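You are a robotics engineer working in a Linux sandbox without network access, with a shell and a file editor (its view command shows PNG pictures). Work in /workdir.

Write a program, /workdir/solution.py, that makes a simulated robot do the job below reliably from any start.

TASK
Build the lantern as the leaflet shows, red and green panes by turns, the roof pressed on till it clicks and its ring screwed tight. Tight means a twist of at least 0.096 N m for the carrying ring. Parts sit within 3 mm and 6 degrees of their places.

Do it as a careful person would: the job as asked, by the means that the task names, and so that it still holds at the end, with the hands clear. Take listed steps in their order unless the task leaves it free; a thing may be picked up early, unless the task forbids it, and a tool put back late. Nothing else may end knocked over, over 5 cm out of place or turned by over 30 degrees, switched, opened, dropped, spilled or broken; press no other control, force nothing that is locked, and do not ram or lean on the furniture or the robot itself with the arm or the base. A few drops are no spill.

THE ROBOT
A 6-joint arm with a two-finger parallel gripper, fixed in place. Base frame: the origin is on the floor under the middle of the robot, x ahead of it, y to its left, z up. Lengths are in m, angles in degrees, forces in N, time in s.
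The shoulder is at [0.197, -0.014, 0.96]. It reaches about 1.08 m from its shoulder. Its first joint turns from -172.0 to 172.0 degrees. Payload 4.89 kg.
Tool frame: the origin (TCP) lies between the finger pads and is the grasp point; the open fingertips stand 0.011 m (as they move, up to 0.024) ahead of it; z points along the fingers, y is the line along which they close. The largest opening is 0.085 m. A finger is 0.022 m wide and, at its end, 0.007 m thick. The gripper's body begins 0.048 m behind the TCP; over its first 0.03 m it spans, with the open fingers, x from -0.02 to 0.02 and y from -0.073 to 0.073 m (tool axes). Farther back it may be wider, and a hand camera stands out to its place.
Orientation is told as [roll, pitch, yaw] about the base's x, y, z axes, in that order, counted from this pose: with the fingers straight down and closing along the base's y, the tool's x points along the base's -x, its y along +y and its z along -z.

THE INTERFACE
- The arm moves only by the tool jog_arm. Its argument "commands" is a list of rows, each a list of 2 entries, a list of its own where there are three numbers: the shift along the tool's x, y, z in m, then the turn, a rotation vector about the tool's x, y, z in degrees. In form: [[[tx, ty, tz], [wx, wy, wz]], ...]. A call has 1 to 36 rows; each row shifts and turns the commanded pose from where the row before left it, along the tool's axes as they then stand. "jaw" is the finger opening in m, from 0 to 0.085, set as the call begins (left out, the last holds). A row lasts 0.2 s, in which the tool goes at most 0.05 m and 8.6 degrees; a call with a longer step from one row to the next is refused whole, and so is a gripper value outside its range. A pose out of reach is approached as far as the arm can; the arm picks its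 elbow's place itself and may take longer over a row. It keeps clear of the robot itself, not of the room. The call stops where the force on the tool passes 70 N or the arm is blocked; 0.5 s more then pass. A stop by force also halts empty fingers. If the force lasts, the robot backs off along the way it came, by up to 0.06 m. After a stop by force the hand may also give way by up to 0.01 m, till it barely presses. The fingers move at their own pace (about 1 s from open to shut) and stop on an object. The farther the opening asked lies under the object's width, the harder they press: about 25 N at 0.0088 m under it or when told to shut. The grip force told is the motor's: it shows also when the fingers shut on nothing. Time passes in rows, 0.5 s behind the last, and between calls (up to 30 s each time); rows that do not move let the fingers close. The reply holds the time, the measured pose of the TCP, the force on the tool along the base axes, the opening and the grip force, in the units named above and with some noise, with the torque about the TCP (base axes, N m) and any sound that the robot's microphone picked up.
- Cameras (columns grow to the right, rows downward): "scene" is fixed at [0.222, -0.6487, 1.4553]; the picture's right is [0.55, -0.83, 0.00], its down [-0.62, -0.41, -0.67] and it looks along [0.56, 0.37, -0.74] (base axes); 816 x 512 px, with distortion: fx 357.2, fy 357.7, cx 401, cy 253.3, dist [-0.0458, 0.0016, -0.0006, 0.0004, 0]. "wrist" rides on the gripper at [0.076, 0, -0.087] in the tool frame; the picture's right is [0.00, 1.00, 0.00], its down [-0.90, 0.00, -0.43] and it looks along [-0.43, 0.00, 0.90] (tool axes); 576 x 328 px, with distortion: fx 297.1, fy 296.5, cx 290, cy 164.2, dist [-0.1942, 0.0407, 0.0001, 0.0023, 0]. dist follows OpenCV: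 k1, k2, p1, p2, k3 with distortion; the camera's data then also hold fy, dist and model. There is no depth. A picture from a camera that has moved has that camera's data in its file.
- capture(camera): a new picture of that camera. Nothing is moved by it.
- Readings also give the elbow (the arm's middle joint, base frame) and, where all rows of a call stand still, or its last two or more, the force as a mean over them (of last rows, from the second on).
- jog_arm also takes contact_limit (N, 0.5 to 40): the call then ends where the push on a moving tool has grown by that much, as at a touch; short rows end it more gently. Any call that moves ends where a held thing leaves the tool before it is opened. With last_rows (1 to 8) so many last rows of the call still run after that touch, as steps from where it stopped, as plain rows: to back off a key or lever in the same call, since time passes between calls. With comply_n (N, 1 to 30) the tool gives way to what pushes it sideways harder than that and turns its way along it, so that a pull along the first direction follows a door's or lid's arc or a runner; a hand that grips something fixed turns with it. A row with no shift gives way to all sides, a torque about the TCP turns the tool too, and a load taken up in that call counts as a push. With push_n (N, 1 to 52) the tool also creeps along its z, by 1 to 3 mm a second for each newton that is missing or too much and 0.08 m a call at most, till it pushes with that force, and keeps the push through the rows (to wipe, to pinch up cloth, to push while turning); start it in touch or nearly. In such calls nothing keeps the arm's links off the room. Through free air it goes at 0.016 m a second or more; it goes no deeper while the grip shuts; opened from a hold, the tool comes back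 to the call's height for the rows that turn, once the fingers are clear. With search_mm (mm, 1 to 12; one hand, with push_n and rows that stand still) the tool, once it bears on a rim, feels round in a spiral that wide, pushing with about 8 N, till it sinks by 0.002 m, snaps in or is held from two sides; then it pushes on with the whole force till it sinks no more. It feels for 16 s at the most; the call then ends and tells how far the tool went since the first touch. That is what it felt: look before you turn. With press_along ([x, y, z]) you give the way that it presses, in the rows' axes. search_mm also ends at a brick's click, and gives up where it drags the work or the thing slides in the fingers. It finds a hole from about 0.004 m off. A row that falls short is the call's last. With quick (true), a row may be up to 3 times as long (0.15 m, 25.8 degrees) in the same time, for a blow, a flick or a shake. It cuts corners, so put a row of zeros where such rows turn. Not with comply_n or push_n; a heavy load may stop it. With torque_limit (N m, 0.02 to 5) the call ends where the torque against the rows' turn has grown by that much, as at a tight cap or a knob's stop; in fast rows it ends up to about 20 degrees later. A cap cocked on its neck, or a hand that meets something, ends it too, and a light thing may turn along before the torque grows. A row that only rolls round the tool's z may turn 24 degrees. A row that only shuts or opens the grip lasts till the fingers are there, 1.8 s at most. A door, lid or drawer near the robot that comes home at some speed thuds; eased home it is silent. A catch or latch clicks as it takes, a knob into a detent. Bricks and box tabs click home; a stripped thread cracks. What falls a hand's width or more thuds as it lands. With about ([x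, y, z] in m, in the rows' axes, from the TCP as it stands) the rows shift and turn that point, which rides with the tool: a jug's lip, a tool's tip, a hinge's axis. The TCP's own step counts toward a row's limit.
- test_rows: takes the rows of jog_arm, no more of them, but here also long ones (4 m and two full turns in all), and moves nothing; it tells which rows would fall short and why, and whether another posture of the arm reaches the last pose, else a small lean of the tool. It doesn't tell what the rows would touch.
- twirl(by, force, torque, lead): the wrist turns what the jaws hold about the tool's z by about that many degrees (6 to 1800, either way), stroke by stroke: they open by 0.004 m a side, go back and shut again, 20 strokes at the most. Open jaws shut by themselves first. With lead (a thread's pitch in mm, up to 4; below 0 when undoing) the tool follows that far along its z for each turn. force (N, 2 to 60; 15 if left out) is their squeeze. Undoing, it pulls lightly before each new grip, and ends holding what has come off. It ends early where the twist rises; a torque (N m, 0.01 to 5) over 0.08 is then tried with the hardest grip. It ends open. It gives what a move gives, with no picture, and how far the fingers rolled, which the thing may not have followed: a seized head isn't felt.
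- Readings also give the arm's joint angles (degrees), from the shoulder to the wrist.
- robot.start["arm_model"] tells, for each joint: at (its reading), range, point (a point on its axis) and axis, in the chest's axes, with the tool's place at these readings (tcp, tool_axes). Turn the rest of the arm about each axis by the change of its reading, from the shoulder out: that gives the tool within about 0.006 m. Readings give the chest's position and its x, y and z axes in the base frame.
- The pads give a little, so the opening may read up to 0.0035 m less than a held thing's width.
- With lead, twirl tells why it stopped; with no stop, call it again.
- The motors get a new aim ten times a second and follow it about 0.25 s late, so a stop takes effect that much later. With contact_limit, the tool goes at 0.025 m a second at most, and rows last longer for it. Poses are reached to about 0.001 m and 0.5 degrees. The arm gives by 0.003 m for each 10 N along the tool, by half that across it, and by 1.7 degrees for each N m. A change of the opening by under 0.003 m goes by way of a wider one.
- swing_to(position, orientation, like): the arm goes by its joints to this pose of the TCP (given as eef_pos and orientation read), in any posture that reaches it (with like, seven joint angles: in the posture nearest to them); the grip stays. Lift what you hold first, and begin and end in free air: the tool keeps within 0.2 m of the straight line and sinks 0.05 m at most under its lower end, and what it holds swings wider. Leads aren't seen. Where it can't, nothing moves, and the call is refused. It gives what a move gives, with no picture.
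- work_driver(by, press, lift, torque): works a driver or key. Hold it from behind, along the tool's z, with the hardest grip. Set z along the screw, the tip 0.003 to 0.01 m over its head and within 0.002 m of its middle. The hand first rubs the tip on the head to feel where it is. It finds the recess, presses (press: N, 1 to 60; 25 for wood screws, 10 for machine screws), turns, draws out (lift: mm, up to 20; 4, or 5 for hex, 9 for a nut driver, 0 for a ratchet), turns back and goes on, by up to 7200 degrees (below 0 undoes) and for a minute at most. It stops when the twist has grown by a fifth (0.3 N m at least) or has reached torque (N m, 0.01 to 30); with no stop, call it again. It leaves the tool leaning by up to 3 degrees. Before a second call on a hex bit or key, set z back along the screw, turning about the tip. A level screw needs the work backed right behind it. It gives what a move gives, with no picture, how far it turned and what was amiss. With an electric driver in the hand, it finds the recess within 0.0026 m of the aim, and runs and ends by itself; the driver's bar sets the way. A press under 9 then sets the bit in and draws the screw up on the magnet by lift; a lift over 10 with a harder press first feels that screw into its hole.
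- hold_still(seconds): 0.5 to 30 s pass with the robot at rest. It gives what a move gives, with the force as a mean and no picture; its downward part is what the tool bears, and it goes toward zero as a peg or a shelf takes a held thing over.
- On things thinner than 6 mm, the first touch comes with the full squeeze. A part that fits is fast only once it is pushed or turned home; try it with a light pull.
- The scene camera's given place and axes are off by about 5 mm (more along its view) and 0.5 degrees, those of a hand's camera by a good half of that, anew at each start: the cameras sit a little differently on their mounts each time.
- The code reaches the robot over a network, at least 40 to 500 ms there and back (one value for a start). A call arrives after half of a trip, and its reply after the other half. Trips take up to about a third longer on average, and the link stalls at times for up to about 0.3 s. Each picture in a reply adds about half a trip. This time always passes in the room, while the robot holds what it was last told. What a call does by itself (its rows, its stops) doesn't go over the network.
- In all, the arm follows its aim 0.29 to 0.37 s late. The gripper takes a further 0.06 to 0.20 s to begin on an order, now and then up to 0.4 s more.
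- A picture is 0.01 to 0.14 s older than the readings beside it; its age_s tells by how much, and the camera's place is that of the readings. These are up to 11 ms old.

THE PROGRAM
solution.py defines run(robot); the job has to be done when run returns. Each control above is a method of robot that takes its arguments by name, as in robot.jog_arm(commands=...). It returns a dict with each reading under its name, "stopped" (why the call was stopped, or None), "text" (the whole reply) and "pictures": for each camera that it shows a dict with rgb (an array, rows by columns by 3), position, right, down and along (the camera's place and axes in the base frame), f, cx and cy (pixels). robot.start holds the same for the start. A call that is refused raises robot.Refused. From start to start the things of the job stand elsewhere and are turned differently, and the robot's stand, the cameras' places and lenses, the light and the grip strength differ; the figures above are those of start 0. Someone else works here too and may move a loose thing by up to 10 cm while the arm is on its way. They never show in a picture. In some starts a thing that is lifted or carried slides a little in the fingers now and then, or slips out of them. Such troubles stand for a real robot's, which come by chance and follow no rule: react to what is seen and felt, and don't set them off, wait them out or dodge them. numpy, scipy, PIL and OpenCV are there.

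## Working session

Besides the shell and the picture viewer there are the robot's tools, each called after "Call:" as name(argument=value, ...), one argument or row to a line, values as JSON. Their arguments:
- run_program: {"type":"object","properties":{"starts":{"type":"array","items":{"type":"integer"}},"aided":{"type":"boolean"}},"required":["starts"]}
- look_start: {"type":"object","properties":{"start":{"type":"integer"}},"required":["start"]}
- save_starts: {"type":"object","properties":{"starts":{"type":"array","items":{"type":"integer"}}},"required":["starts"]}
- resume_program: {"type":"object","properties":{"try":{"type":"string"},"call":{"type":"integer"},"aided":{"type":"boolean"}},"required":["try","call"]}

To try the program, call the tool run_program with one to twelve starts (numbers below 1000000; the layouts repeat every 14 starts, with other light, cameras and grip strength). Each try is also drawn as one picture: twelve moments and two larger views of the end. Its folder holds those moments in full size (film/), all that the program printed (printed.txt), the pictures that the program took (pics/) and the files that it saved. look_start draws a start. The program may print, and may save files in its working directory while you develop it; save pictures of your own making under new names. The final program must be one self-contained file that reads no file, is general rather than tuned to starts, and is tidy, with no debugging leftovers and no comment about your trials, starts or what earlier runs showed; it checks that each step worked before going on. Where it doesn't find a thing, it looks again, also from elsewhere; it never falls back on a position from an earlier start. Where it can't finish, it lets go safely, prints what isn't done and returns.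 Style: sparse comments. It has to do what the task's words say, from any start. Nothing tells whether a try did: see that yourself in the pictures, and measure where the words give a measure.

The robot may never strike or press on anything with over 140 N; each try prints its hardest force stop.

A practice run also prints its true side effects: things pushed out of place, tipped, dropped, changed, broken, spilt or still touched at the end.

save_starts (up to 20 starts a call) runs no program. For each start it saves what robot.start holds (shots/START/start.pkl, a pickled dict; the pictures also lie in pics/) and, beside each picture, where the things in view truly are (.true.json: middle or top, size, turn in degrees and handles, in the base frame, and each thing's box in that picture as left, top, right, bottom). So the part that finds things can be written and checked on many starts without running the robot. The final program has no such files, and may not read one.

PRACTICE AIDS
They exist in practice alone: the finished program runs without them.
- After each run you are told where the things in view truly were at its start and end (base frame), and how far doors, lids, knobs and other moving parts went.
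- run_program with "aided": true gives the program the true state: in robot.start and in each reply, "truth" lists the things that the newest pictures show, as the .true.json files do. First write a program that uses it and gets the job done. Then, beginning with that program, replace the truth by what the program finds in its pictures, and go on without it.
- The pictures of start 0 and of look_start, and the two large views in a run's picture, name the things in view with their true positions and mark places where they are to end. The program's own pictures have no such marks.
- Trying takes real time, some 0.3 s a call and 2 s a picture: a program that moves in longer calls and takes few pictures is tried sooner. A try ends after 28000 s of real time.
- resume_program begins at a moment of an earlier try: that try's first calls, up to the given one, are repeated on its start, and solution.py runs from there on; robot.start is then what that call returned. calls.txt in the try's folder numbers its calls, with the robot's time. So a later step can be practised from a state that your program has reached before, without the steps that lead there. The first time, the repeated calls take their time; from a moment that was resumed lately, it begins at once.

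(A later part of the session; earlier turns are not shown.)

```bash
cd /workdir && cat src/p1_geom.py && cat src/p3_arm.py
```

```text
"""Builds the lantern: cup, tea light, red panes, green panes, bands, roof, ring.

Lengths are in mm and angles in degrees; only the class Arm speaks metres.
A pose is a 4 x 4 matrix. A thing's origin lies in the middle of its underside.
"""
from collections import namedtuple
from copy import copy
from functools import lru_cache
from itertools import product

import cv2
import numpy as np
from scipy.spatial.transform import Rotation

# Sizes of the kit's parts.
FLOOR, POST_TOP, POST_RADIUS, CHANNEL, BASE_RADIUS = 18.0, 110.0, 62.7, 53.65, 75.0
SHEET_WIDTH, SHEET_THICK, PANE_HEIGHT, BAND_HEIGHT = 53.0, 3.0, 62.0, 28.0
RACK_WIDTH, RACK_LENGTH, RACK_HEIGHT, SLOT_FLOOR = 60.0, 238.0, 16.0, 8.0
SLOTS = np.arange(-100.0, 101.0, 40.0)
CUP_HEIGHT, TEA_HEIGHT, STUD_TOP, PEG_TOP, HOOP_WIDTH = 50.2, 17.0, 73.5, 28.0, 35.0
TEA_SEAT, ROOF_SEAT, RING_START, RING_PITCH = 61.0, 102.0, 172.4, 1.0
STEM_WIDTH, LEAFLET_HEIGHT = 14.2, 280.0

NAMES = {"base": "base", "cup": "candle cup", "tea": "tea light", "red": "red pane", "green": "green pane",
         "band": "pierced band", "roof": "roof", "ring": "carrying ring"}
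UP = np.array([0.0, 0.0, 1.0])


class Trouble(Exception):
    """A step can't be finished."""


class Lost(Trouble):
    """The part is not where it was thought to be: not in the hand, or not in its place."""


def wrap(angle, period=360.0, near=0.0):
    return (angle - near + period / 2) % period - period / 2 + near


def heading(vector):
    return np.degrees(np.arctan2(vector[1], vector[0]))


def towards(angle):
    return np.array([np.cos(np.radians(angle)), np.sin(np.radians(angle)), 0.0])


def pose(place=(0, 0, 0), turn=(0, 0, 0)):
    result = np.eye(4)
    result[:3, :3] = Rotation.from_rotvec(np.radians(turn)).as_matrix()
    result[:3, 3] = place
    return result


def standing(place, yaw=0.0):
    return pose(place, (0, 0, yaw))


def tool_pose(place, yaw, lean=0.0):
    """Fingers down, then leaned towards the heading yaw; the camera looks that way too."""
    return standing(place, yaw) @ pose(turn=(0, 180 - lean, 0))


def raised(frame, height):
    return pose(UP * height) @ frame


def at(frame):
    return frame[:3, 3]


def yaw_of(frame):
    return heading(frame[:3, 1]) - 90


def turn_between(first, second):
    return np.degrees(Rotation.from_matrix(first[:3, :3].T @ second[:3, :3]).as_rotvec())


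def tilt_of(frame):
    return np.degrees(np.arccos(np.clip(frame[2, 2], -1, 1)))


def apply(frame, points):
    return np.asarray(points) @ frame[:3, :3].T + at(frame)


def inverse(frame):
    return np.linalg.inv(frame)


def length(vector):
    return np.linalg.norm(vector, axis=-1)


def lathe(profile, sides=36):
    angles = np.radians(30 + np.arange(sides) * 360 / sides)
    stretch = 1 / np.cos(np.pi / sides)
    return np.array([[r * stretch * np.cos(a), r * stretch * np.sin(a), z]
                     for r, z in profile for a in angles])


def box(xs, ys, zs):
    return np.array([[x, y, z] for x in xs for y in ys for z in zs], float)


def prism(half_width, section):
    return np.array([[x, y, z] for x in (-half_width, half_width) for y, z in section], float)


def hoop(radius, wire, height, pieces=18):
    a, b = np.meshgrid(np.linspace(0, 2 * np.pi, pieces + 1), np.arange(10) * np.pi / 5, indexing="ij")
    out = radius + wire * np.cos(b)
    rings = np.stack([out * np.cos(a), wire * np.sin(b), height + out * np.sin(a)], -1)
    return [rings[i:i + 2].reshape(-1, 3) for i in range(pieces)]


def base_shape():
    parts = [lathe([(64.5, 10.5), (64.5, 14.5), (62.2, 16.8)], 6)]
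    for side in range(6):
        spin = standing((0, 0, 0), 60 * side)
        for sign in (1, -1):
            parts.append(apply(spin, box((50.0, 57.3), (23 * sign, 29.1 * sign), (16.8, POST_TOP))))
        parts.append(apply(spin, lathe([(2.9, 16.8), (2.9, POST_TOP)], 12) + towards(30) * POST_RADIUS))
    return parts


def slabs(width, depth, height, across=1, along=1):
    """A box, cut into smaller ones."""
    xs, ys = np.linspace(-width / 2, width / 2, across + 1), np.linspace(-depth / 2, depth / 2, along + 1)
    return [box(xs[i:i + 2], ys[j:j + 2], (0, height)) for i in range(across) for j in range(along)]


def racked_shape(height):
    return [slabs(SHEET_WIDTH, SHEET_THICK, height)[0] + (0, y, SLOT_FLOOR) for y in SLOTS]


def placed(frame, shape):
    return [apply(frame, part) for part in shape]


# A shape is a list of convex parts.
SHEETS = {"red": PANE_HEIGHT, "green": PANE_HEIGHT, "band": BAND_HEIGHT}
SHAPES = {
    "base": base_shape(),
    "roof": [lathe([(62.6, 0), (62.6, 11.1), (54.5, 15.6)], 6),
             lathe([(54.5, 15.6), (42.8, 32.7), (27.9, 44.8), (12.2, 51)], 6),
             lathe([(12.2, 40), (12.2, 64.5)]), lathe([(2.2, 50), (2.2, STUD_TOP)], 12)],
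    "cup": [lathe([(15.8, 0), (15.8, 1.4), (7.1, 8.5)]), lathe([(7.1, 5), (7.1, 40)]),
            lathe([(7.1, 32.8), (22.2, 42.6), (22.2, CUP_HEIGHT)])],
    "ring": [lathe([(10.15, 0), (10.15, 3.1), (7.3, 5.7)], 24),
             lathe([(7.3, 3), (7.3, 13.4), (3, 16.4)], 24)] + hoop(14.9, 2.63, 31),
    "tea": [lathe([(19, TEA_HEIGHT - 0.01), (19, TEA_HEIGHT)])],
    "rack": slabs(RACK_WIDTH, RACK_LENGTH, RACK_HEIGHT),
    **{kind: slabs(SHEET_WIDTH, SHEET_THICK, height) for kind, height in SHEETS.items()},
}
RACK_TABS = [box((-13, 13), (side * 116, side * 146), (0, 8)) for side in (1, -1)]
PERIOD = {"base": 60, "roof": 60, "ring": 180, "rack": 180}

# The same things as the hand has to keep clear of them.
BULK = {**SHAPES, "rack": slabs(RACK_WIDTH - 6, RACK_LENGTH + 30, RACK_HEIGHT - 3, 3, 14),
        "tea": [lathe([(19, 0), (19, TEA_HEIGHT)])],
        **{kind: slabs(SHEET_WIDTH, SHEET_THICK, height, 8) for kind, height in SHEETS.items()}}


def fingertip(opening):
    """How far the fingertips stand ahead of the TCP."""
    return 24 - 57.15 + np.sqrt(57.15 ** 2 - (opening / 2 - 5.5) ** 2)


def finger_shape(opening):
    y, z = opening / 2, fingertip(opening)
    finger = [prism(11, [(y, z), (y + 7, z), (y + 7.5, z - 37), (y, z - 37)]),
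              prism(7.5, [(y + 7, z - 3), (y + 14, z - 16), (y + 15, z - 37), (y + 7, z - 37)]),
              prism(13.5, [(y + 1, z - 37), (y + 16, z - 33), (y + 31, z - 48), (y + 1, z - 50)]),
              prism(19.5, [(y + 1, z - 41), (y + 10, z - 38), (y + 31, z - 50), (66, -72), (66, -90), (7, -90)])]
    return finger + [part * (1, -1, 1) for part in finger]


# The arm's links.
PAN_AXIS, UPPER_ARM, FOREARM, SIDESTEP, WRIST, HAND = np.array([60.0, 0.0, 960.0]), 425, 392, 134, 100, 242
STRETCH, ROLL_LIMIT, SITE_RADIUS = 812, 170, 828
STILL = [[0, 0, 0], [0, 0, 0]]


def radius(place):
    return length(np.asarray(place)[..., :2] - PAN_AXIS[:2])


def bearing(place):
    return heading(np.asarray(place)[:2] - PAN_AXIS[:2])


def polar(distance, angle, z):
    return PAN_AXIS * (1, 1, 0) + towards(angle) * distance + UP * z


class Posture:
    """How the arm stands for a pose of the tool."""

    def __init__(self, tool):
        x, z = tool[:3, 0], tool[:3, 2]
        wrist = at(tool) - HAND * z
        self.pan = bearing(wrist) - np.degrees(np.arcsin(SIDESTEP / max(radius(wrist), SIDESTEP)))
        side = towards(self.pan + 90)
        ahead = np.cross(z, side) / length(np.cross(z, side))
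        self.roll = np.degrees(np.arctan2(-x @ np.cross(z, ahead), -x @ ahead))
        self.chain = [at(tool) - 150 * z, wrist, wrist - WRIST * ahead, wrist - WRIST * ahead - SIDESTEP * side]
        self.stretch = length(self.chain[-1] - PAN_AXIS)
        self.possible = self.stretch < STRETCH and abs(self.roll) < ROLL_LIMIT

    def balls(self):
        """The wrist and the forearm as balls: x, y, z, radius."""
        way = (self.chain[-1] - PAN_AXIS) / self.stretch
        along = min((UPPER_ARM ** 2 - FOREARM ** 2 + self.stretch ** 2) / (2 * self.stretch), UPPER_ARM)
        upward = np.cross(way, towards(self.pan + 90))
        chain = self.chain + [PAN_AXIS + way * along + upward * np.sqrt(UPPER_ARM ** 2 - along ** 2)]
        centres = np.vstack([np.linspace(a, b, int(length(b - a) / 25) + 2) for a, b in zip(chain, chain[1:])])
        housing = self.chain[-1] - np.outer((0, 20), towards(self.pan + 90))
        return np.vstack([np.c_[centres, np.full(len(centres), 48.0)], np.c_[housing, np.full(2, 66.0)]])


@lru_cache(maxsize=64)
def hand_balls(opening):
    """The fingers, the gripper's body and the camera as balls in the tool's frame."""
    points = []
    for part in finger_shape(opening):
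        for side in part.reshape(2, -1, 3):
            points += [np.linspace(a, b, int(length(b - a) / 6) + 1, endpoint=False)
                       for a, b in zip(side, np.roll(side, -1, 0))]
    points = np.vstack(points)
    points = np.vstack([points[points[:, 0] > 0] * (share, 1, 1) for share in (-1, -0.5, 0, 0.5, 1)])
    body = [(0, 0, -70, 22), (0, 0, -105, 42), (0, 0, -130, 42), (76, 0, -87, 34), (50, 0, -115, 28)]
    return np.vstack([np.c_[points, np.ones(len(points))], body])


def columns(parts):
    """Upright cylinders around the parts: x, y, radius, top."""
    return np.array([[*p[:, :2].mean(0), length(p[:, :2] - p[:, :2].mean(0)).max(), p[:, 2].max()] for p in parts])


def all_balls(tool, hand):
    return np.vstack([np.c_[apply(tool, hand[:, :3]), hand[:, 3]], Posture(tool).balls()])


def lowest(tool, hand, arm=False):
    balls = all_balls(tool, hand) if arm else np.c_[apply(tool, hand[:, :3]), hand[:, 3]]
    return (balls[:, 2] - balls[:, 3]).min()


def clearance(tool, hand, obstacles, ample=15.0):
    """The least gap between the obstacles and the hand or the arm, up to an ample one."""
    gaps = [ample]
    balls = all_balls(tool, hand)
    for group in (balls[balls[:, 3] <= 1], balls[balls[:, 3] > 1]):
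        middle = group[:, :2].mean(0)
        span = (length(group[:, :2] - middle) + group[:, 3]).max() + ample
        near = obstacles[(length(obstacles[:, :2] - middle) - obstacles[:, 2] < span)
                         & (obstacles[:, 3] > (group[:, 2] - group[:, 3]).min() - ample)]
        aside = length(group[:, None, :2] - near[:, :2]) - near[:, 2]
        above = group[:, 2:3] - near[:, 3]
        gap = np.where((aside > 0) & (above > 0), np.hypot(aside, above), np.maximum(aside, above))
        gaps.append((gap - group[:, 3:]).min(initial=ample))
    return min(gaps)


def within_reach(tool):
    """The pose, leaned outward as little as the arm needs."""
    axis = towards(bearing(at(tool)) - 90)
    for lean in np.arange(0, 40, 0.5):
        leaned = pose(at(tool), axis * lean) @ pose(-at(tool)) @ tool
        if Posture(leaned).stretch < STRETCH + 1:
            return leaned
    return tool


def waypoints(start, goal, step):
    """Poses along a straight line, with the hand turning the way that its last joint allows."""
    def numbers(tool):
        axis = np.cross(-UP, tool[:3, 2])
        swing = axis * np.degrees(np.arctan2(length(axis), -tool[2, 2])) / max(length(axis), 1e-9)
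        posture = Posture(tool)
        return np.r_[at(tool), swing, wrap(yaw_of(pose(turn=-swing) @ tool), near=posture.pan - posture.roll)]

    first, last = numbers(start), numbers(goal)
    change = last - first
    count = int(np.ceil(max(length(change[:3]) / step, (length(change[3:6]) + abs(change[6])) / 7, 0.01)))
    return [within_reach(pose(v[:3], v[3:6]) @ tool_pose((0, 0, 0), v[6]))
            for v in np.linspace(first, last, count + 1)[1:]]


class Arm:
    def __init__(self, robot):
        self.robot, self.eye = robot, Eye()
        self.holding = self.latched = False
        self.read(robot.start)

    def read(self, reply):
        turn = Rotation.from_euler("xyz", reply["orientation"], degrees=True).as_rotvec()
        self.tool = pose(np.array(reply["eef_pos"]) * 1000, np.degrees(turn)) @ pose(turn=(0, 180, 0))
        self.opening, self.squeeze = reply["gripper_width"] * 1000, reply["grasp_force"]
        self.force = np.array(reply.get("mean force", reply["ft_force"]), float)
        self.twist = -np.array(reply["wrist_torque"], float) @ self.tool[:3, 2]
        self.stopped = reply.get("stopped") or ""
        if "leant on" in reply["text"]:
            self.stopped += " the arm leant on something"
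        self.listen(reply)

    def listen(self, reply):
        """The roof's catch snaps as it takes and pops as it lets go."""
        heard = str(reply.get("heard"))
        if "snap" in heard or "pop" in heard:
            self.latched = heard.rfind("snap") > heard.rfind("pop")

    def look(self):
        reply = self.robot.capture(camera="wrist")
        self.listen(reply)
        return Shot(reply["pictures"]["wrist"], self.tool, self.opening, self.eye)

    def jog(self, rows, opening=None, **options):
        """Runs rows given in mm and degrees. True if something stopped them."""
        if opening is not None:
            options["jaw"] = float(np.clip(opening, 0, 85)) / 1000
        for first in range(0, len(rows), 36):
            commands = [[[float(v) / 1000 for v in shift], [float(v) for v in turn]]
                        for shift, turn in rows[first:first + 36]]
            self.read(self.robot.jog_arm(commands=commands, **options))
            if self.holding and (self.opening < self.holding - 1.5 or "left the tool" in self.stopped):
                self.holding = False
                raise Lost("it slipped out of the fingers")
            if self.stopped:
                return True
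        return False

    def follow(self, frames, **options):
        rows = []
        for before, after in zip([self.tool] + frames, frames):
            shift, turn = at(inverse(before) @ after), turn_between(before, after)
            count = int(max(length(shift) / 49, length(turn) / 8.5)) + 1
            rows += [[pose(turn=-turn * k / count)[:3, :3] @ shift / count, turn / count] for k in range(count)]
        return self.jog(rows, **options)

    def move(self, goal, step=40, **options):
        return self.follow(waypoints(self.tool, goal, step), **options)

    def travel(self, goal, height, opening=None):
        """Up to that height, across, and down to the goal."""
        height = max(height, min(at(self.tool)[2], at(goal)[2]))
        frames, start = [], self.tool
        for stop in (raised(start, max(height - at(start)[2], 0)), raised(goal, max(height - at(goal)[2], 0)), goal):
            if length(at(stop) - at(start)) + length(turn_between(start, stop)) > 1:
                frames += waypoints(start, stop, 30 if self.holding else 42)
                frames.append(frames[-1])
                start = stop
        if self.follow(frames or [goal], opening=opening):
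            raise Trouble("the arm was stopped on its way: " + self.stopped)

    def settle(self, goal, ahead=20.0, tolerance=0.45, tries=6):
        """Brings the point so far ahead of the TCP onto that of the goal, by the arm's own readings."""
        point = np.array([0, 0, ahead])
        if length(at(goal) - at(self.tool)) > 3:
            self.move(goal, 15)
        for _ in range(tries):
            miss, turn = apply(goal, point) - apply(self.tool, point), turn_between(self.tool, goal)
            turn = 0.7 * turn * (length(turn) > 0.45)
            if length(miss[:2]) < tolerance and abs(miss[2]) < min(1.2, 0.3 + tolerance) and not turn.any():
                break
            self.jog([[0.7 * miss @ self.tool[:3, :3] - np.cross(np.radians(turn), point), turn], STILL])

    def feel(self, way, stages, limit):
        """Goes along a way in stages of (distance, step), past light rubbing. True if it met something."""
        origin, ends = at(self.tool), np.cumsum([distance for distance, _ in stages])
        for _ in range(8):
            before = gone = (at(self.tool) - origin) @ way
            rows = []
            while gone < ends[-1] - 0.2:
                step = min(stages[np.searchsorted(ends, gone + 0.1)][1], ends[-1] - gone)
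                rows.append([way @ self.tool[:3, :3] * step, (0, 0, 0)])
                gone += step
            if not self.jog(rows, contact_limit=limit):
                return False
            if (at(self.tool) - origin) @ way - before < 0.8:
                break
        return True

    def grip(self):
        self.jog([STILL] * 3, opening=0)
        return self.opening

    def ease_grip(self, squeeze):
        """From the full grip on a thin part down to that squeeze."""
        self.jog([STILL] * 3, opening=self.opening * (1 - squeeze / max(self.squeeze, 2 * squeeze)))

    def release(self, opening):
        self.holding = False
        self.jog([STILL] * 2, opening=opening)
```

```bash
cd /workdir && cat dev/x_drop.py dev/wrap.py dev/build.py dev/sh.sh dev/dsum.py dev/ed.py; ls; ls tries 2>/dev/null | tail -30
```

```text
# deliberate drops, to exercise the recovery
_D = {'done': set(), 'rnd': None, 'bad': []}
CHANCE = {'cup': 1, 'tea': 1, 'red': .7, 'green': .6, 'band': .6, 'roof': .6, 'ring': 1}
_deliver, _install = Job.deliver, Job.install
def _deliver2(self, local, turns, entry):
    thing, arm = self.held, self.arm
    if _D['rnd'] is None: _D['rnd'] = np.random.default_rng(int(abs(at(self.bench.base.frame)).sum() * 1000) + SEED)
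    rnd = _D['rnd']
    if id(thing) not in _D['done']:
        _D['done'].add(id(thing))
        if rnd.random() < CHANCE[thing.kind]:
            way, top = (self.bench.base.place - at(arm.tool)) * (1, 1, 0), self.safe_height() - at(arm.tool)[2]
            if rnd.random() < .7: arm.move(raised(arm.tool, top * rnd.uniform(.15, 1)), 25); phase = 'rise'
            else:
                self.rise(); phase = 'near'
                arm.move(pose(way / length(way) * rnd.uniform(5, max(min(length(way) - 110, 70), 10))) @ arm.tool @ pose(turn=(0, 0, rnd.uniform(-20, 20))))
            arm.holding = False; _log('DROP', thing.kind, phase, _f(arm.tool @ thing.hold))
            arm.jog([STILL] * 3, opening=arm.opening + 10)
            raise Lost('test drop')
    return _deliver(self, local, turns, entry)
def _install2(self, kind, local, turns, rim):
    if kind in ('tea', 'band', 'ring') and any(length(p - at(local)[:2]) < 1 and k == {'tea': 'cup', 'ring': 'roof'}.get(kind, k) for k, p in _D['bad']): return
    try: _install(self, kind, local, turns, rim); _log('DONE', kind)
    except Trouble as e:
        _log('FAIL', kind, e); _D['bad'].append((kind, at(local)[:2]))
        if self.held: self.give_up(); self.held = None
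        t = _D.get('thing')
        if t in self.bench.loose: self.bench.loose.remove(t); t.shape = t.shape; self.bench.racks.append(t) if t.place[2] < 790 else 0
_recover = Job.recover
def _recover2(self, thing, seat=None): _D['thing'] = thing; return _recover(self, thing, seat)
Job.deliver, Job.install, Job.recover = _deliver2, _install2, _recover2
SEED = 2


# ---- development logging ----
import pickle as _pk, time as _tm, traceback as _tb
_JT = open('joints.txt', 'w', buffering=1); _LOG = open('log.txt', 'w', buffering=1); _S = {'n': 0, 'd': 0, 't': 0, 'calls': -1, 'truth': {}}
np.set_printoptions(precision=2, suppress=True, linewidth=220)
def _f(v):
    if isinstance(v, Thing): return '%s@%s' % (v.kind, _f(v.frame))
    if isinstance(v, np.ndarray) and v.shape == (4, 4): return '<%.1f %.1f %.1f y%.1f t%.1f>' % (*at(v), yaw_of(v), np.degrees(np.arccos(min(abs(v[2, 2]), 1))))
    if isinstance(v, np.ndarray): return str(v) if v.size < 13 else '..'
    if isinstance(v, (float, np.floating)): return '%.2f' % v
    if isinstance(v, (tuple, list)): return '(' + ','.join(_f(x) for x in v) + ')' if len(v) < 5 else '..'
    if isinstance(v, (int, str, bool, type(None), np.integer, np.bool_)): return str(v)
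    return '.'
def _log(*a): print('%6.1f #%d' % (_S['t'], _S['calls']), ' ' * _S['d'] + ' '.join(map(str, a)), file=_LOG)
def _trace(owner, name, enter=False, extra=None):
    fn = owner[name] if isinstance(owner, dict) else getattr(owner, name)
    def w(*a, **k):
        args = ','.join(_f(x) for x in a if _f(x) != '.')
        if enter: _log('>' + name, args)
        _S['d'] += 1
        try: r = fn(*a, **k)
        except Exception as e:
            _S['d'] -= 1; _log('!' + name, type(e).__name__, e); raise
        _S['d'] -= 1
        if not enter or r is not None: _log(name, args if not enter else '', '->', _f(r), extra(a, r) if extra else '')
        return r
    if isinstance(owner, dict): owner[name] = w
    else: setattr(owner, name, w)
_refine = refine
def refine(*a, **k):
    r = _refine(*a, **k)
    if not _S.get('quiet'): _log('refine', _f(r[0]), r[1], 'd' + _f(inverse(a[2]) @ r[0]))
    return r
_locate = locate
def locate(*a):
    _S['quiet'] = 1
    _pk.dump(dict(kind=a[0], n=_S['n'], count=len(a[1]), z=a[2].z, centre=a[3].place([a[3].count / 2] * 2), known=a[4], searched=a[5] if len(a) > 5 else ()), open('loc_%03d.pkl' % _S['n'], 'wb'))
    try: return _locate(*a)
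    finally: _S['quiet'] = 0
_trace(globals(), 'sight_sheet', extra=lambda a, r: 'd' + _f(at(inverse(a[1]) @ r[0])))
for _n in 'survey seek_base measure_base find sight grip set_down drag_base lower_into deliver install press_roof screw_ring tighten give_up recover'.split(): _trace(Job, _n, enter=True)
for _n in 'base_stayed mean_twist close_on'.split(): _trace(Job, _n)
for _n in 'detect locate resting_place choose_site'.split(): _trace(Bench, _n)
_trace(Bench, 'rest', extra=lambda a, r: _f(a[1]) + ' mid' + _f(np.vstack(a[1].parts()).mean(0)))
_trace(Job, 'let_go', extra=lambda a, r: 'F' + _f(a[0].arm.force))
_trace(Arm, 'feel', extra=lambda a, r: _f(a[0].tool) + ' F' + _f(a[0].force)); _trace(Arm, 'grip')
_trace(Arm, 'settle', extra=lambda a, r: 'miss' + _f(apply(a[1], (0, 0, a[2] if len(a) > 2 else 20)) - apply(a[0].tool, (0, 0, a[2] if len(a) > 2 else 20))))
_read = Arm.read
def _read2(self, reply):
    _read(self, reply); _S['rep'] = reply; _S['t'] = reply['time']; _S['calls'] += 1
    odd = {k: v for k, v in reply.items() if k not in ('stopped', 'text', 'time', 'eef_pos', 'orientation', 'ft_force', 'wrist_torque', 'gripper_width', 'grasp_force', 'joint angles', 'elbow', "joints allow a turn about the tool's z of", 'chest position', 'chest axes', 'truth', 'pictures', 'mean force', 'arm_model') and not k.startswith('stopped') and 'so far' not in k}
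    if odd or (self.stopped and 'as much as was asked' not in self.stopped): _log('**', self.stopped.split('; the comm')[0], odd, _f(self.tool), 'w%.1f' % self.opening)
    _JT.write('%.1f #%d %s %s w%.1f F%s T%s %s\n' % (_S['t'], _S['calls'], _f(self.tool), reply['joint angles'], self.opening, reply.get('mean force', reply['ft_force']), reply['wrist_torque'], self.stopped[:60]))
    if abs(reply['joint angles'][6] - Posture(self.tool).roll) > 3: _log('** roll', reply['joint angles'], Posture(self.tool).roll)
Arm.read = _read2
def _truth(ts):
    for t in ts:
        n = t['name']; c = np.array(t['centre']) * 1000; sheet = 'pane' in n or 'band' in n
        old = _S['truth'].setdefault(n, [])
        if not sheet: del old[:-1]
        if not any(length(c - o) < 1.8 and abs(t['tilt'] - ot) < 3 for o, ot in old):
            if not sheet or t['tilt'] > 2 or not any(abs(c[2] - z) < 1.1 for z in (779, 762)): _log('TRUTH', n, c, 'yaw', t['yaw'], 'tilt', t['tilt'])
            old.append((c, t['tilt']))
_run = run
def run(robot):
    class R:
        Refused = robot.Refused; start = robot.start
        def __getattr__(self, n): return getattr(robot, n)
        def capture(self, **k):
            rep = robot.capture(**k); d = dict(rep['pictures'][k['camera']])
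            _truth(rep.get('truth') or []); _S['calls'] += 1; out = rep; rep = {**_S['rep'], **rep}
            Rm = Rotation.from_euler('xyz', rep['orientation'], degrees=True).as_matrix() @ np.diag([-1., 1, -1])
            d.update(p=np.array(rep['eef_pos']), R=Rm, rep={a: b for a, b in rep.items() if a != 'pictures'}, mount=_S['eye'].mount, wood=_S['eye'].wood)
            _pk.dump(d, open('snap_%03d_x.pkl' % _S['n'], 'wb')); _log('snap', _S['n']); _S['n'] += 1
            return out
    _init = Eye.__init__
    def _i(self): _init(self); _S['eye'] = self
    Eye.__init__ = _i
    t0 = _tm.time()
    try: _run(R())
    except Exception: _tb.print_exc(); _log(_tb.format_exc())
    _log('END real %.0f s, cpu %.0f' % (_tm.time() - t0, _tm.process_time()), 'mount', _f(at(_S['eye'].mount)))
import glob,sys,os
os.chdir('/workdir')
s=''.join(open(f).read() for f in sorted(glob.glob('src/p*.py')))
if len(sys.argv)>1:
    s+=open('dev/wrap.py').read()
    for f in sys.argv[2:]: s+=open(f).read()
open('solution.py','w').write(s); compile(s,'solution.py','exec'); print(len(s.splitlines()),'lines')
#!/bin/bash
f=/workdir/runs/$1/log.txt
flt() { grep -v -E "\*\* +\{'hardest|as much as was asked \{'hardest" $f; }
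if [ "$2" = "" ]; then flt | grep -E "\*\*|!|END|>seek|>drag|>set_down|Trace|Error|File|Stopped|>install|rest |locate|DROP|SKIP|close_on.*False|lower_into  -> False|TRUTH.*tilt ([1-9][0-9]|[3-9])" | grep -v -E "!take|!install|!deliver|!grip|!close_on|!lower|!set_down|'snap'|slipped out|Lost it isn't where it stood$^" | sed -E 's/ t0\.[0-9]>/>/g; s/>install ([a-z]*).*/>\1/; s/ +/ /g; s/stopped in row//; s/locate.*-> /locate /; s/rest .*None/rest/; s/close_on.*->/close_on/; s/\.[0-9]+ #/ #/; s/; the fingers.*//' | cut -c1-130 | awk '{ if ($3 ~ /^>(cup|tea|red|green|band|roof|ring)$/) printf "%s@%d ", $3, $1; else printf "\n%s\n", $0 }' | grep -v '^$' | head -${N:-30}
else flt | awk -v a=$2 -v b=${3:-1e9} '$1>=a && $1<=b' | grep -v -E ">sight|sight  ->" | sed 's/ t0\.[0-9]>/>/g; s/sight_sheet .*-> (/sheet (/; s/settle .*None/settle/; s/feel .*->/feel/; s/locate.*-> /locate /; s/rest .*None/rest/; s/  */ /g' | cut -c1-150 | head -${N:-45}; fi
# dsum.py PREFIX [all]: one line for each drop
import glob,re,sys
from collections import Counter
C=Counter()
for f in sorted(glob.glob(f'/workdir/runs/{sys.argv[1]}*/log.txt')):
    cur=None; run=f.split('/')[3][9:]
    for l in open(f):
        w=l.split()
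        if len(w)<3: continue
        if w[2]=='DROP' or (w[2].startswith('!') and 'slipped out' in l and cur is None):
            if cur is None: cur=dict(t=w[0],k=w[3] if w[2]=='DROP' else 'slip',ev=[w[4]+w[7][:3]] if w[2]=='DROP' else [],tr=None)
            continue
        if cur is None:
            if w[2]=='FAIL': print(run,w[0],'FAIL without drop',l.split('FAIL')[1].strip())
            continue
        if w[2]=='TRUTH':
            m=re.search(r'TRUTH (\w+) .*\[ *(\S+) +(\S+) +(\d+).*tilt (\d+)',l)
            if m and (int(m[5])>2 or cur['tr'] is None): cur['tr']=1; cur['ev'].append(f'T:{m[1][:3]}{m[4]}/{m[5]}')
        elif w[2]=='locate': cur['ev'].append('L'+re.search(r'-> \((\S+?),',l)[1][1:])
        elif w[2]=='>set_down': cur['ev'].append('set')
        elif w[2]=='close_on' and l.strip().endswith('False'): cur['ev'].append('miss')
        elif w[2]=='lower_into' and 'False' in l: cur['ev'].append('noin')
        elif w[2]=='!sight': cur['ev'].append('unseen')
        elif w[2]=='**' and 'left the tool' in l: cur['ev'].append('slip')
        elif w[2] in('DONE','FAIL'):
            C[cur['k'],w[2]]+=1; odd=w[2]=='FAIL' or any(e in cur['ev'] for e in('miss','noin','slip')) or sum(e[0]=='L' for e in cur['ev'])>2
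            if odd or len(sys.argv)>2: print(run,cur['t'],cur['k'],' '.join(cur['ev'])[:150],w[2],' '.join(w[4:])[:28])
            cur=None
print(sorted(C.items()))
def sub(f, a, b, n=1):
    s=open(f).read(); assert s.count(a)>=1, (f,a); assert n!=1 or s.count(a)==1,(f,a,s.count(a)); open(f,'w').write(s.replace(a,b))
p1,p2,p3,p4,p5=['/workdir/src/'+x for x in ('p1_geom.py','p2_vision.py','p3_arm.py','p4_job.py','p5_steps.py')]
dev
pics
runs
shots
solution.py
src
start0
v
```

```bash
cd /workdir && cat src/p2_vision.py
```

```text
# The layer in which each kind of thing shows: where it stands as it was laid out, and however it lies.
COLOURS = {"tea": "white", "rack": "pale", "band": "grey", "red": "red", "green": "green",
           **dict.fromkeys(("base", "roof", "cup", "ring"), "brass")}
FALLEN_COLOURS = {**COLOURS, "tea": "metal", "band": "tin", "red": "red glass", "green": "green glass"}
EDGE_LAYERS = {"brass": "yellow", "white": "blue", "pale": "pale"}


class Shot:
    """A picture from the hand camera, with its colours measured against the table's wood."""

    def __init__(self, picture, tool, opening, eye):
        self.eye, self.tool = eye, tool
        self.rgb = picture["rgb"].astype(np.float32)
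        self.told = pose(np.array(picture["position"]) * 1000)
        axes = np.array([picture["right"], picture["down"], picture["along"]]).T
        self.told[:3, :3] = Rotation.from_matrix(axes).as_matrix()
        self.focal = np.array([picture["f"], picture["fy"]])
        self.centre = np.array([picture["cx"], picture["cy"]])
        self.dist = np.array(picture["dist"], float)
        self.seen = 1 - self.silhouette(placed(tool, finger_shape(opening)), 4)
        self.layers = None

    @property
    def camera(self):
        return self.told @ self.eye.mount

    def flat(self, points):
        local = apply(inverse(self.camera), points)
        return local[..., :2] / np.maximum(local[..., 2:], 5.0)

    def bend(self, flat):
        x, y = flat[..., 0], flat[..., 1]
        k1, k2, p1, p2 = self.dist[:4]
        r = np.minimum(x * x + y * y, 2.5)
        gain = 1 + r * (k1 + r * k2)
        bent = np.stack([x * gain + 2 * p1 * x * y + p2 * (r + 2 * x * x),
                         y * gain + p1 * (r + 2 * y * y) + 2 * p2 * x * y], -1)
        return bent * self.focal + self.centre

    def pixel(self, points):
        return self.bend(self.flat(points))

    def silhouette(self, parts, grow=0):
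        mask = np.zeros(self.rgb.shape[:2], np.uint8)
        for part in parts:
            hull = cv2.convexHull(np.clip(self.flat(part), -3, 3).astype(np.float32))[:, 0]
            steps = np.linspace(0, 1, 6, endpoint=False)[:, None]
            rim = (hull[:, None] * (1 - steps) + np.roll(hull, -1, 0)[:, None] * steps).reshape(-1, 2)
            cv2.fillPoly(mask, [np.round(self.bend(rim)).astype(np.int32)], 1)
        return cv2.dilate(mask, disc(grow)).astype(np.float32)

    def __getitem__(self, name):
        if self.layers is None:
            self.layers = colour_layers(self.rgb / self.eye.wood)
        return self.layers[name]


def disc(radius):
    return cv2.getStructuringElement(cv2.MORPH_ELLIPSE, (2 * radius + 1, 2 * radius + 1))


def ramp(value, low, high):
    return np.clip((value - low) / (high - low), 0, 1).astype(np.float32)


def wood_colour(shots):
    pixels = np.vstack([shot.rgb[::4, ::4].reshape(-1, 3) for shot in shots])
    red, green, blue = pixels.T
    brown = (red > 1.15 * green) & (red < 1.7 * green) & (green > 1.08 * blue) & (green < 1.6 * blue)
    wood = pixels[brown & (green > 45)]
    return np.median(wood / wood[:, 1:2], axis=0) * np.median(wood[:, 1])


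def filled(mask):
    """The mask with its holes closed."""
    rims = cv2.findContours(mask.astype(np.uint8), cv2.RETR_EXTERNAL, cv2.CHAIN_APPROX_SIMPLE)[0]
    return cv2.drawContours(np.zeros(mask.shape, np.uint8), rims, -1, 1, -1)


def colour_layers(relative):
    red, green, blue = (relative[..., i].astype(np.float32) for i in range(3))
    light = 0.3 * red + 0.7 * green
    yellow = light - blue
    tint, warm = yellow / (light + 0.1), (red - green) / (light + 0.1)
    hue = cv2.GaussianBlur((green - 0.583 * red - 0.417 * blue) / (light + 0.1), (0, 0), 0.8)
    brass = ramp(tint, 0.2, 0.34) * ramp(warm, -0.5, -0.35) * ramp(hue, -0.02, 0.04)
    near_brass = filled(cv2.morphologyEx((brass > 0.5).astype(np.uint8), cv2.MORPH_CLOSE, disc(5)))
    reddish, greenish = ramp(hue, -0.05, -0.1), ramp(hue, 0.09, 0.13) * ramp(warm, -0.25, -0.35)
    grey, white = ramp((blue - red) / (light + 0.1), 0.12, 0.3), ramp(blue, 1.9, 2.3) * ramp(tint, -0.1, -0.2)
    # A band's face may mirror the wood; then only its holes tell it from the grain.
    corners = cv2.cornerMinEigenVal(cv2.GaussianBlur(np.log(light + 0.3), (0, 0), 0.7), 7, ksize=3)
    pierced = ramp(np.sqrt(abs(corners) / np.percentile(corners, 35)), 3, 5)
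    return {"light": light, "yellow": yellow, "tint": tint, "blue": blue, "grey": grey, "white": white,
            "tones": np.log(relative + 0.15).astype(np.float32),
            "brass": np.maximum(brass, near_brass * ramp(light, 1.7, 2.0)),
            "red": ramp(warm, 0.25, 0.45) * ramp(hue, -0.04, -0.1),
            "green": ramp(warm, -0.5, -0.7),
            "glass": np.maximum(reddish, greenish),
            "red glass": np.maximum(reddish, white),
            "green glass": np.maximum(greenish, white),
            "metal": grey * (1 - greenish),
            "tin": cv2.morphologyEx(np.maximum(grey * (1 - greenish), pierced), cv2.MORPH_CLOSE, disc(4)),
            "pale": ramp(hue, 0.025, 0.045) * ramp(hue, 0.14, 0.11) * ramp(tint, -0.15, -0.05),
            "wood": ramp(abs(hue), 0.035, 0.02) * ramp(abs(tint), 0.2, 0.14) * ramp(light, 0.35, 0.5)}


class Eye:
    """What all pictures share: the error of the camera's mount and the wood's colour."""

    def __init__(self):
        self.mount, self.wood = np.eye(4), None


def sample(image, pixels):
    table = pixels.reshape(len(pixels) if pixels.ndim > 1 else 1, -1, 2).astype(np.float32)
    values = cv2.remap(image, table, None, cv2.INTER_LINEAR)
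    return values.reshape(pixels.shape[:-1] + image.shape[2:])


class Grid:
    """A level square seen from above; index [i, j] runs along x and y."""

    def __init__(self, centre, half, cell):
        self.cell, self.count = cell, 8 * int(np.ceil(half / cell / 4))
        self.corner = np.array(centre[:2], float) - cell * (self.count - 1) / 2

    def place(self, index):
        return self.corner + np.asarray(index) * self.cell

    def places(self):
        return self.place(np.moveaxis(np.indices((self.count, self.count)), 0, -1))

    def read(self, image, places):
        return sample(image.astype(np.float32), ((np.asarray(places)[..., :2] - self.corner) / self.cell)[..., ::-1])

    def warp(self, shot, image, z):
        nodes = self.place(np.moveaxis(np.indices((self.count // 8,) * 2), 0, -1) * 8 + 3.5)
        pixels = shot.pixel(np.dstack([nodes, np.full(nodes.shape[:2], z)]))
        return sample(image, cv2.resize(pixels.astype(np.float32), None, fx=8, fy=8))

    def views(self, shots, masks, z):
        """Each mask, and where it is valid, laid onto the plane z."""
        laid = np.array([self.warp(s, np.dstack([m * s.seen, s.seen]), z) for s, m in zip(shots, masks)])
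        return laid[..., 0], laid[..., 1]

    def share(self, shots, masks, z):
        """The share of the pictures in which each cell falls into the mask."""
        hits, seen = self.views(shots, masks, z)
        return (hits.sum(0) + 0.05) / (seen.sum(0) + 0.15)


def table_height(grid, shots):
    """The height at which the wood's grain agrees between the pictures."""
    grains = [(cv2.GaussianBlur(s["light"], (0, 0), 2) - cv2.GaussianBlur(s["light"], (0, 0), 8))
              * cv2.erode(s["wood"], disc(6)) for s in shots]

    def agreement(z):
        laid = grid.views(shots, grains, z)[0]
        return (laid.sum(0) ** 2).sum() / (laid ** 2).sum()

    rough = max(np.arange(600.0, 901.0, 15.0), key=agreement)
    return max(rough + np.arange(-9.0, 10.0, 3.0), key=agreement)


def probes(parts, count=260):
    """Points spread through a shape."""
    random = np.random.default_rng(0)
    sizes = np.array([length(np.ptp(part, axis=0)) for part in parts])
    points = []
    for part, size in zip(parts, sizes):
        corners = part[random.integers(len(part), size=(int(np.ceil(count * size / sizes.sum())), 3))]
        mixed = (corners * random.dirichlet([0.6] * 3, len(corners))[..., None]).sum(1)
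        points.append(0.9 * mixed + 0.1 * part.mean(0))
    return np.vstack(points)


def search(grid, shots, masks, points, z, yaws, allowed):
    """Where, and turned how, the points fall best into the masks of all pictures."""
    level = np.round(points[:, 2] / 5).astype(int)
    pad = int(length(points[:, :2]).max() / grid.cell) + 2
    planes = {k: np.pad(grid.share(shots, masks, z + 5 * k), pad) for k in set(level)}
    best = (-1.0, None)
    for yaw in yaws:
        shifts = np.round(apply(standing((0, 0, 0), yaw), points)[:, :2] / grid.cell).astype(int) + pad
        score = sum(planes[k][i:i + grid.count, j:j + grid.count] for k, (i, j) in zip(level, shifts))
        score = cv2.GaussianBlur(score / len(points), (0, 0), 0.8) * allowed
        index = np.unravel_index(score.argmax(), score.shape)
        if score[index] > best[0]:
            best = (float(score[index]), standing([*grid.place(index), z], yaw))
    return best


def tumble_search(grid, z, shots, colour, points, allowed, tilting, random):
    """The pose above the table, turned any way and perhaps tilted, in which the points fall best into the colour."""
    images = [cv2.GaussianBlur(np.dstack([shot[colour] * shot.seen, shot.seen]), (0, 0), 0.8) for shot in shots]
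    floor = z + (0 if tilting else points[:, 2].min())
    middle, points = points.mean(0), random.permutation(points - points.mean(0))

    def share(tally):
        return (tally[..., 0] + 0.15) / (tally[..., 1] + 0.6)

    def score(places, turns, count):
        cloud = places[:, None] + points[:count] @ turns.transpose(0, 2, 1)
        tally = sum(sample(image, shot.pixel(cloud)) for shot, image in zip(shots, images))
        return share(tally).mean(1) - 0.05 * np.maximum(floor - cloud[..., 2].min(1), 0)

    levels = floor + np.arange(1, 130, grid.cell)
    volume = np.array([share(sum(grid.warp(shot, image, level) for shot, image in zip(shots, images))) * allowed
                       for level in levels])
    chance = np.maximum(volume.ravel() - 0.6, 0).astype(float) ** 2 + 1e-12
    k, i, j = np.unravel_index(random.choice(volume.size, 12000, p=chance / chance.sum()), volume.shape)
    places, freedom = np.c_[grid.place(np.c_[i, j]), levels[k]], np.array([1, tilting, tilting])
    angles = random.random((len(places), 3)) * 360 * freedom
    steps = np.geomspace(8, 0.15, 26)
    for step, keep in zip(steps, np.geomspace(150, 10, len(steps)).astype(int)):
        turns = Rotation.from_euler("ZXZ", angles, degrees=True)
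        scores = score(places, turns.as_matrix(), 50 if step > 3 else len(points))
        best = np.argsort(-scores)[:keep]
        found = pose(places[best[0]], turns[int(best[0])].as_rotvec(degrees=True))
        noise = random.normal(size=(6, keep, 6)) * step * random.random((6, keep, 1))
        noise[0] = 0
        places = (places[best] + noise[..., :3]).reshape(-1, 3)
        angles = (angles[best] + 2.5 * noise[..., 3:] * freedom).reshape(-1, 3)
    return float(scores.max()), found @ pose(-middle)


def outline(shot, parts, blockers=(), gap=3.0):
    """Points on the visible rim of the parts, with the rim's outward direction in the picture."""
    hulls, rim = [], []
    for number, part in enumerate(list(parts) + list(blockers)):
        flat = shot.flat(part) * 300
        order = cv2.convexHull(flat.astype(np.float32), returnPoints=False)[:, 0]
        corner = flat[order]
        side = np.roll(corner, -1, 0) - corner
        size = length(side) + 1e-9
        normal = np.c_[side[:, 1], -side[:, 0]] / size[:, None]
        hulls.append((normal, (normal * corner).sum(1) + (2 if number >= len(parts) else 0)))
        if number < len(parts) and size.sum() < 5000:
            run = np.r_[0, np.cumsum(size)]
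            along = np.arange(gap / 2, run[-1], gap)
            k = np.searchsorted(run, along) - 1
            u = ((along - run[k]) / size[k])[:, None]
            rim.append(np.c_[part[order[k]] * (1 - u) + part[np.roll(order, -1)[k]] * u, normal[k]])
    rim = np.vstack(rim + [np.zeros((0, 5))])
    flat = shot.flat(rim[:, :3]) * 300
    keep = length(flat) < 400
    for step in (0.3, 3.0):
        for normal, offset in hulls:
            keep &= ((flat + rim[:, 3:] * step) @ normal.T - offset).max(1) > 0
    flat, rim = flat[keep] / 300, rim[keep]
    pixels = shot.bend(flat)
    tangent = shot.bend(flat + np.c_[-rim[:, 4], rim[:, 3]] * 1e-3) - pixels
    normal = np.c_[tangent[:, 1], -tangent[:, 0]] / length(tangent)[:, None]
    keep = sample(shot.seen, pixels + 4 * normal) > 0.99 if len(rim) else []
    return rim[keep, :3], pixels[keep], normal[keep]


def find_edges(shot, pixels, normal, colour, reach):
    """For each rim point, how far outward the colour really ends (nan where that isn't seen)."""
    steps = np.arange(-reach - 3, reach + 3.01, 0.5)
    line = pixels[:, None] + normal[:, None] * steps[:, None]
    beside = np.c_[-normal[:, 1], normal[:, 0]][:, None]
    strength = shot[EDGE_LAYERS.get(colour, "tones")]
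    value = sum(sample(strength, line + beside * k) for k in (-1, 0, 1)) / 3
    drop, inside = value[:, 4:-8] - value[:, 8:-4], sample(shot[colour], line)
    if colour == "brass":
        tint = sample(shot["tint"], line)
        fits = (tint[:, 2:-10] > 0.25) & (tint[:, 11:-1] < 0.2) & (sample(shot["light"], line)[:, 11:-1] > 0.3)
    elif drop.ndim == 3:
        drop = 0.6 * length(drop)
        fits = inside[:, 2:-10] > 0.5
    else:
        fits = (inside[:, 1:-11] > 0.5) & (inside[:, 12:] < 0.5)
    fits[:, 1:-1] &= (drop[:, 1:-1] >= drop[:, 2:]) & (drop[:, 1:-1] > drop[:, :-2])
    fits[:, [0, -1]] = False
    score = np.where(fits & (drop > 0.1), np.minimum(drop, 0.3) / (1 + (steps[6:-6] / reach) ** 2), 0)
    rows, k = np.arange(len(score)), np.clip(score.argmax(1), 1, drop.shape[1] - 2)
    before, peak, after = drop[rows, k - 1], drop[rows, k], drop[rows, k + 1]
    offset = steps[6:-6][k] + 0.25 * (before - after) / np.minimum(before - 2 * peak + after, -1e-6)
    return np.where(score[rows, k] > 0, offset, np.nan)


def refine(shots, shape, frame, spread, colour="brass", reaches=(8, 5, 3, 2, 2),
           pivot=None, blockers=(), calibrate=False):
    """Fits a shape's rim to the pictures. spread: how far it may shift and turn about the pivot's axes.

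    Returns the pose and, for each picture, the share of the rim that was found where it should be.
    """
    eye, pivot = shots[0].eye, frame if pivot is None else pivot
    spread = np.r_[spread, np.array([3, 3, 3, 0.4, 0.4, 0.4]) * calibrate].astype(float)
    free, state = np.flatnonzero(spread), np.zeros(12)
    mount = eye.mount

    def moved_by(values):
        eye.mount = mount @ pose(values[6:9], values[9:])
        return pivot @ pose(values[:3], values[3:6]) @ inverse(pivot) @ frame

    for reach in reaches:
        now, marks, support = moved_by(state), [], []
        for shot in shots:
            points, pixels, normal = outline(shot, placed(now, shape), placed(now, blockers))
            offset = find_edges(shot, pixels, normal, colour, reach) if len(points) else np.zeros(0)
            good = np.isfinite(offset)
            support.append((abs(offset[good]) < 1).sum() / max(len(points), 20))
            marks.append((shot, apply(inverse(now), points[good]), normal[good],
                          (pixels[good] * normal[good]).sum(1) + offset[good]))

        def misfit(values):
            moved = moved_by(values)
            return np.concatenate([(s.pixel(apply(moved, p)) * n).sum(1) - e for s, p, n, e in marks])

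        error = misfit(state)
        slope = np.stack([(misfit(state + np.eye(12)[i] * 0.01) - error) / 0.01 for i in free], 1)
        step, stiffness = np.zeros(len(free)), spread[free] ** -2
        for _ in range(6):
            weight = 1 / (1 + ((error + slope @ step) / (0.2 * reach)) ** 2)
            step = np.linalg.solve(slope.T @ (slope * weight[:, None]) + np.diag(stiffness),
                                   -slope.T @ (weight * error) - stiffness * state[free])
        state[free] += step
    return moved_by(state), np.array(support)


def sight_sheet(shot, frame, height, colour, across=0.0, along=6.0, down=0.0):
    """Finds a sheet that is seen edge-on, within so much of the pose. Returns its pose and how plain it is."""
    def look(image, x, y, z):
        return sample(image, shot.pixel(apply(frame, np.stack(np.broadcast_arrays(x, y, z), -1))))

    half, mask = SHEET_WIDTH / 2, shot[colour]
    span = np.linspace(3 - half, half - 3, 16)
    ys = np.arange(-across, across + 0.1, 0.25)
    strips = look(mask, span, (ys[:, None] + [-2.5, -1, 0, 1, 2.5])[..., None], height).mean(2)
    y = ys[(strips @ [-1, 1, 1, 1, -1] - 0.01 * abs(ys)).argmax()]
    near = half * np.sign(at(inverse(frame) @ shot.camera)[0])
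    x, z = np.meshgrid(np.arange(-along, along + 0.1, 0.2), np.arange(-down, down / 5 + 0.1, 0.25))
    tones = np.log(cv2.GaussianBlur(shot.rgb, (0, 0), 0.6) + 12)

    def contrast(first, second):
        return np.sqrt(length(look(tones, *first) - look(tones, *second)))

    top = z + height
    inside = look(mask, x[..., None] + span, y, top[..., None]).mean(2)
    beyond = look(mask, x - near * 1.1, y, top)
    score = (contrast((x - near - 1, y, top), (x - near + 1, y, top))
             + contrast((x + near - 0.8, y, top), (x + near + 0.8, y, top))
             + 0.7 * contrast((x + near, y, z - 2), (x + near, y, z + 2))
             + inside - 0.7 * beyond - 0.02 * abs(x) - 0.005 * abs(z))
    best = np.unravel_index(score.argmax(), score.shape)
    return frame @ pose((x[best], y, z[best])), float(inside[best] - 0.5 * beyond[best])


def pane_colour(shots, frame):
    points = apply(frame, probes(SHAPES["red"], 60))
    return max(("red", "green"), key=lambda colour: sum(
        sample(shot[colour] * shot.seen, shot.pixel(points)).sum() for shot in shots))


def paper_mask(shot):
    """The leaflet: a large white patch, with its drawings."""
    mask = np.zeros(shot.seen.shape, np.uint8)
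    white = (shot["white"] * (1 - shot["brass"]) * shot.seen > 0.5).astype(np.uint8)
    for rim in cv2.findContours(white, cv2.RETR_EXTERNAL, cv2.CHAIN_APPROX_SIMPLE)[0]:
        if cv2.contourArea(cv2.convexHull(rim)) > 1500:
            cv2.fillConvexPoly(mask, cv2.convexHull(rim), 1)
    return cv2.dilate(mask, disc(3)).astype(np.float32)


def largest_patch(mask):
    count, labels, stats, _ = cv2.connectedComponentsWithStats(mask.astype(np.uint8))
    if count < 2:
        return np.zeros(mask.shape, np.uint8)
    return (labels == 1 + stats[1:, cv2.CC_STAT_AREA].argmax()).astype(np.uint8)


class Table:
    """The table's height, its top, and the strip that the leaflet takes up."""

    def __init__(self, shots):
        centre = np.mean([at(shot.tool) for shot in shots], axis=0)
        self.grid = Grid(centre, 620, 3)
        self.z = table_height(Grid(centre, 620, 5), shots)
        self.chart(shots)

    def chart(self, shots):
        wood = self.grid.views(shots, [np.maximum(s["wood"], s["pale"]) for s in shots], self.z)[0]
        top = largest_patch(cv2.morphologyEx((wood.max(0) > 0.6).astype(np.uint8), cv2.MORPH_OPEN, disc(6)))
        cv2.fillConvexPoly(top, cv2.convexHull(cv2.findNonZero(top)), 1)
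        self.leaflet = largest_patch(self.grid.share(shots, [paper_mask(s) for s in shots], self.z) > 0.4)
        self.room = cv2.distanceTransform(top & (1 - self.leaflet), cv2.DIST_L2, 5) * self.grid.cell

    def allows(self, places, margin=6):
        return self.grid.read(self.room, places) > margin

    def backdrop(self, shot):
        """The part of the picture that shows the table's top."""
        flat = np.moveaxis(np.indices(shot.seen.shape[::-1])[:, ::4, ::4], 0, -1).reshape(-1, 1, 2) + 1.5
        lens = np.array([[shot.focal[0], 0, shot.centre[0]], [0, shot.focal[1], shot.centre[1]], [0, 0, 1]])
        rays = np.c_[cv2.undistortPoints(flat, lens, shot.dist)[:, 0], np.ones(len(flat))] @ shot.camera[:3, :3].T
        rays = (rays / np.maximum(-rays[:, 2:], 0.01)).reshape(-1, shot.seen.shape[0] // 4, 3)
        eye, depth = at(shot.camera), at(shot.camera)[2] - self.z
        mask = self.allows(eye + rays * depth, 14)
        for height in np.arange(0, min(depth, LEAFLET_HEIGHT), 30):
            mask &= self.grid.read(self.leaflet, eye + rays * (depth - height)) < 0.5
        return cv2.resize(mask.T.astype(np.float32), shot.seen.shape[::-1])

    def leaflet_fence(self):
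        """Upright cylinders along the leaflet's rim: x, y, radius, top."""
        rims = cv2.findContours(self.leaflet, cv2.RETR_EXTERNAL, cv2.CHAIN_APPROX_NONE)[0]
        rim = self.grid.place(np.vstack(rims)[::6, 0, ::-1]) if rims else np.zeros((0, 2))
        return np.c_[rim, np.tile((6, self.z + LEAFLET_HEIGHT), (len(rim), 1))]


def looks(kind):
    """How a fallen part may show: its attitude (None for any), points in its colour, its shape."""
    upright, shape = np.eye(4), SHAPES[kind]
    if kind == "tea":
        wall = lathe([(19, z) for z in (1.5, 6, 11, 15.5)], 60)
        return [(upright, lathe([(18, TEA_HEIGHT), (10, TEA_HEIGHT)], 24), shape),
                (pose(UP * 19, (90, 0, 0)), wall[wall[:, 1] > 11], BULK[kind])]
    if kind not in SHEETS:
        return [(attitude, probes(shape, 200), shape) for attitude in (upright, None)]
    half, height = SHEET_WIDTH / 2, SHEETS[kind]
    face = box(np.linspace(1 - half, half - 1, 14), [0], np.linspace(1, height - 1, int(height / 4) + 1))
    rim = (abs(face[:, 0]) > half - 1.5) | (abs(face[:, 2] - height / 2) > height / 2 - 1.5)
    face = np.vstack([face[rim], face[rim], face[~rim][::3]])
    flat, sideways = pose((0, 0, SHEET_THICK / 2), (90, 0, 0)), pose((0, 0, half), (0, 90, 0))
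    return [(attitude, face, shape) for attitude in (upright, flat, sideways, None)]


def wax_side(shots, frame):
    """A tea light's pose, the right way round: the top has the wick and, on its side, doesn't mirror the table."""
    def light(shot, place, radii):
        pixels = shot.pixel(apply(place, lathe([(r, TEA_HEIGHT) for r in radii], 24)))
        facing = place[:3, 2] @ (at(shot.camera) - at(place)) > 30
        clear = min(sample(shot.seen * (1 - shot["brass"]), pixels)) > 0.5
        return sample(shot["light"], pixels) if facing and clear else np.full(1, np.nan)

    def wick(shot):
        return 1 - light(shot, frame, np.arange(0.5, 5, 0.5)).min() / light(shot, frame, [8]).min()

    def shine(place):
        return np.nanmax([1] + [np.median(light(shot, place, [5, 10, 15])) for shot in shots])

    flipped = frame @ pose(UP * TEA_HEIGHT, (180, 0, 0))
    if tilt_of(frame) > 45:
        return max((frame, flipped), key=shine)
    return frame if np.nanmax([0] + [wick(shot) for shot in shots]) > 0.1 else flipped


def masked(shots, colour, table, known):
    """The pictures without what the known things (kind, pose) hide, or show in that colour."""
    alike, others = [], []
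    for kind, frame in known:
        if FALLEN_COLOURS.get(kind) == colour or (kind in ("tea", "rack") and colour != "brass"):
            alike += placed(frame, RACK_TABS if kind == "rack" else SHAPES[kind])
        if kind != "rack":
            others += placed(frame, SHAPES[kind])
    shots, blur = [copy(shot) for shot in shots], 4 * (colour == "tin")
    for shot in shots:
        covered = shot.silhouette(others, 1 + blur) * (1 - shot["metal" if colour == "tin" else colour])
        hidden = np.maximum(shot.silhouette(alike, 3 + blur), covered)
        shot.seen = cv2.erode(shot.seen, disc(blur)) * table.backdrop(shot) * (1 - hidden)
    return shots


def locate(kind, shots, table, grid, known, searched=()):
    """Finds a part, however it lies, among the known things. Returns how plain it is, and its pose."""
    colour, results = FALLEN_COLOURS[kind], [(0.0, None)]
    shots, random = masked(shots, colour, table, known), np.random.default_rng(0)
    for attitude, points, shape in looks(kind):
        free, allowed = attitude is None, table.allows(grid.places())
        attitude = np.eye(4) if free else attitude
        for place in searched:
            allowed &= length(grid.places() - place[:2]) > 90
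        for _ in range(6 if free else 3):
            share, frame = tumble_search(grid, table.z, shots, colour, apply(attitude, points), allowed, free, random)
            middle = apply(frame @ attitude, points.mean(0))
            frame, support = refine(shots, shape, frame @ attitude, (6, 6, 6, 15 * free, 15 * free, 15),
                                    colour, (10, 7, 5, 3, 2, 2), pose(middle))
            twin = any(length(apply(place, points.mean(0)) - middle) < 8 for other, place in known if other == kind)
            sunk = np.vstack(placed(frame, shape))[:, 2].min() < table.z - 4
            plain = 0 if twin or sunk else share * np.sort(support)[-3:].mean() * (0.8 if free else 1)
            results.append((plain, wax_side(shots, frame) if kind == "tea" else frame))
            if share < 0.5 or plain > 0.45:
                break
            if plain < 0.15:
                allowed &= length(grid.places() - middle[:2]) > 25
    return max(results, key=lambda result: result[0])
```

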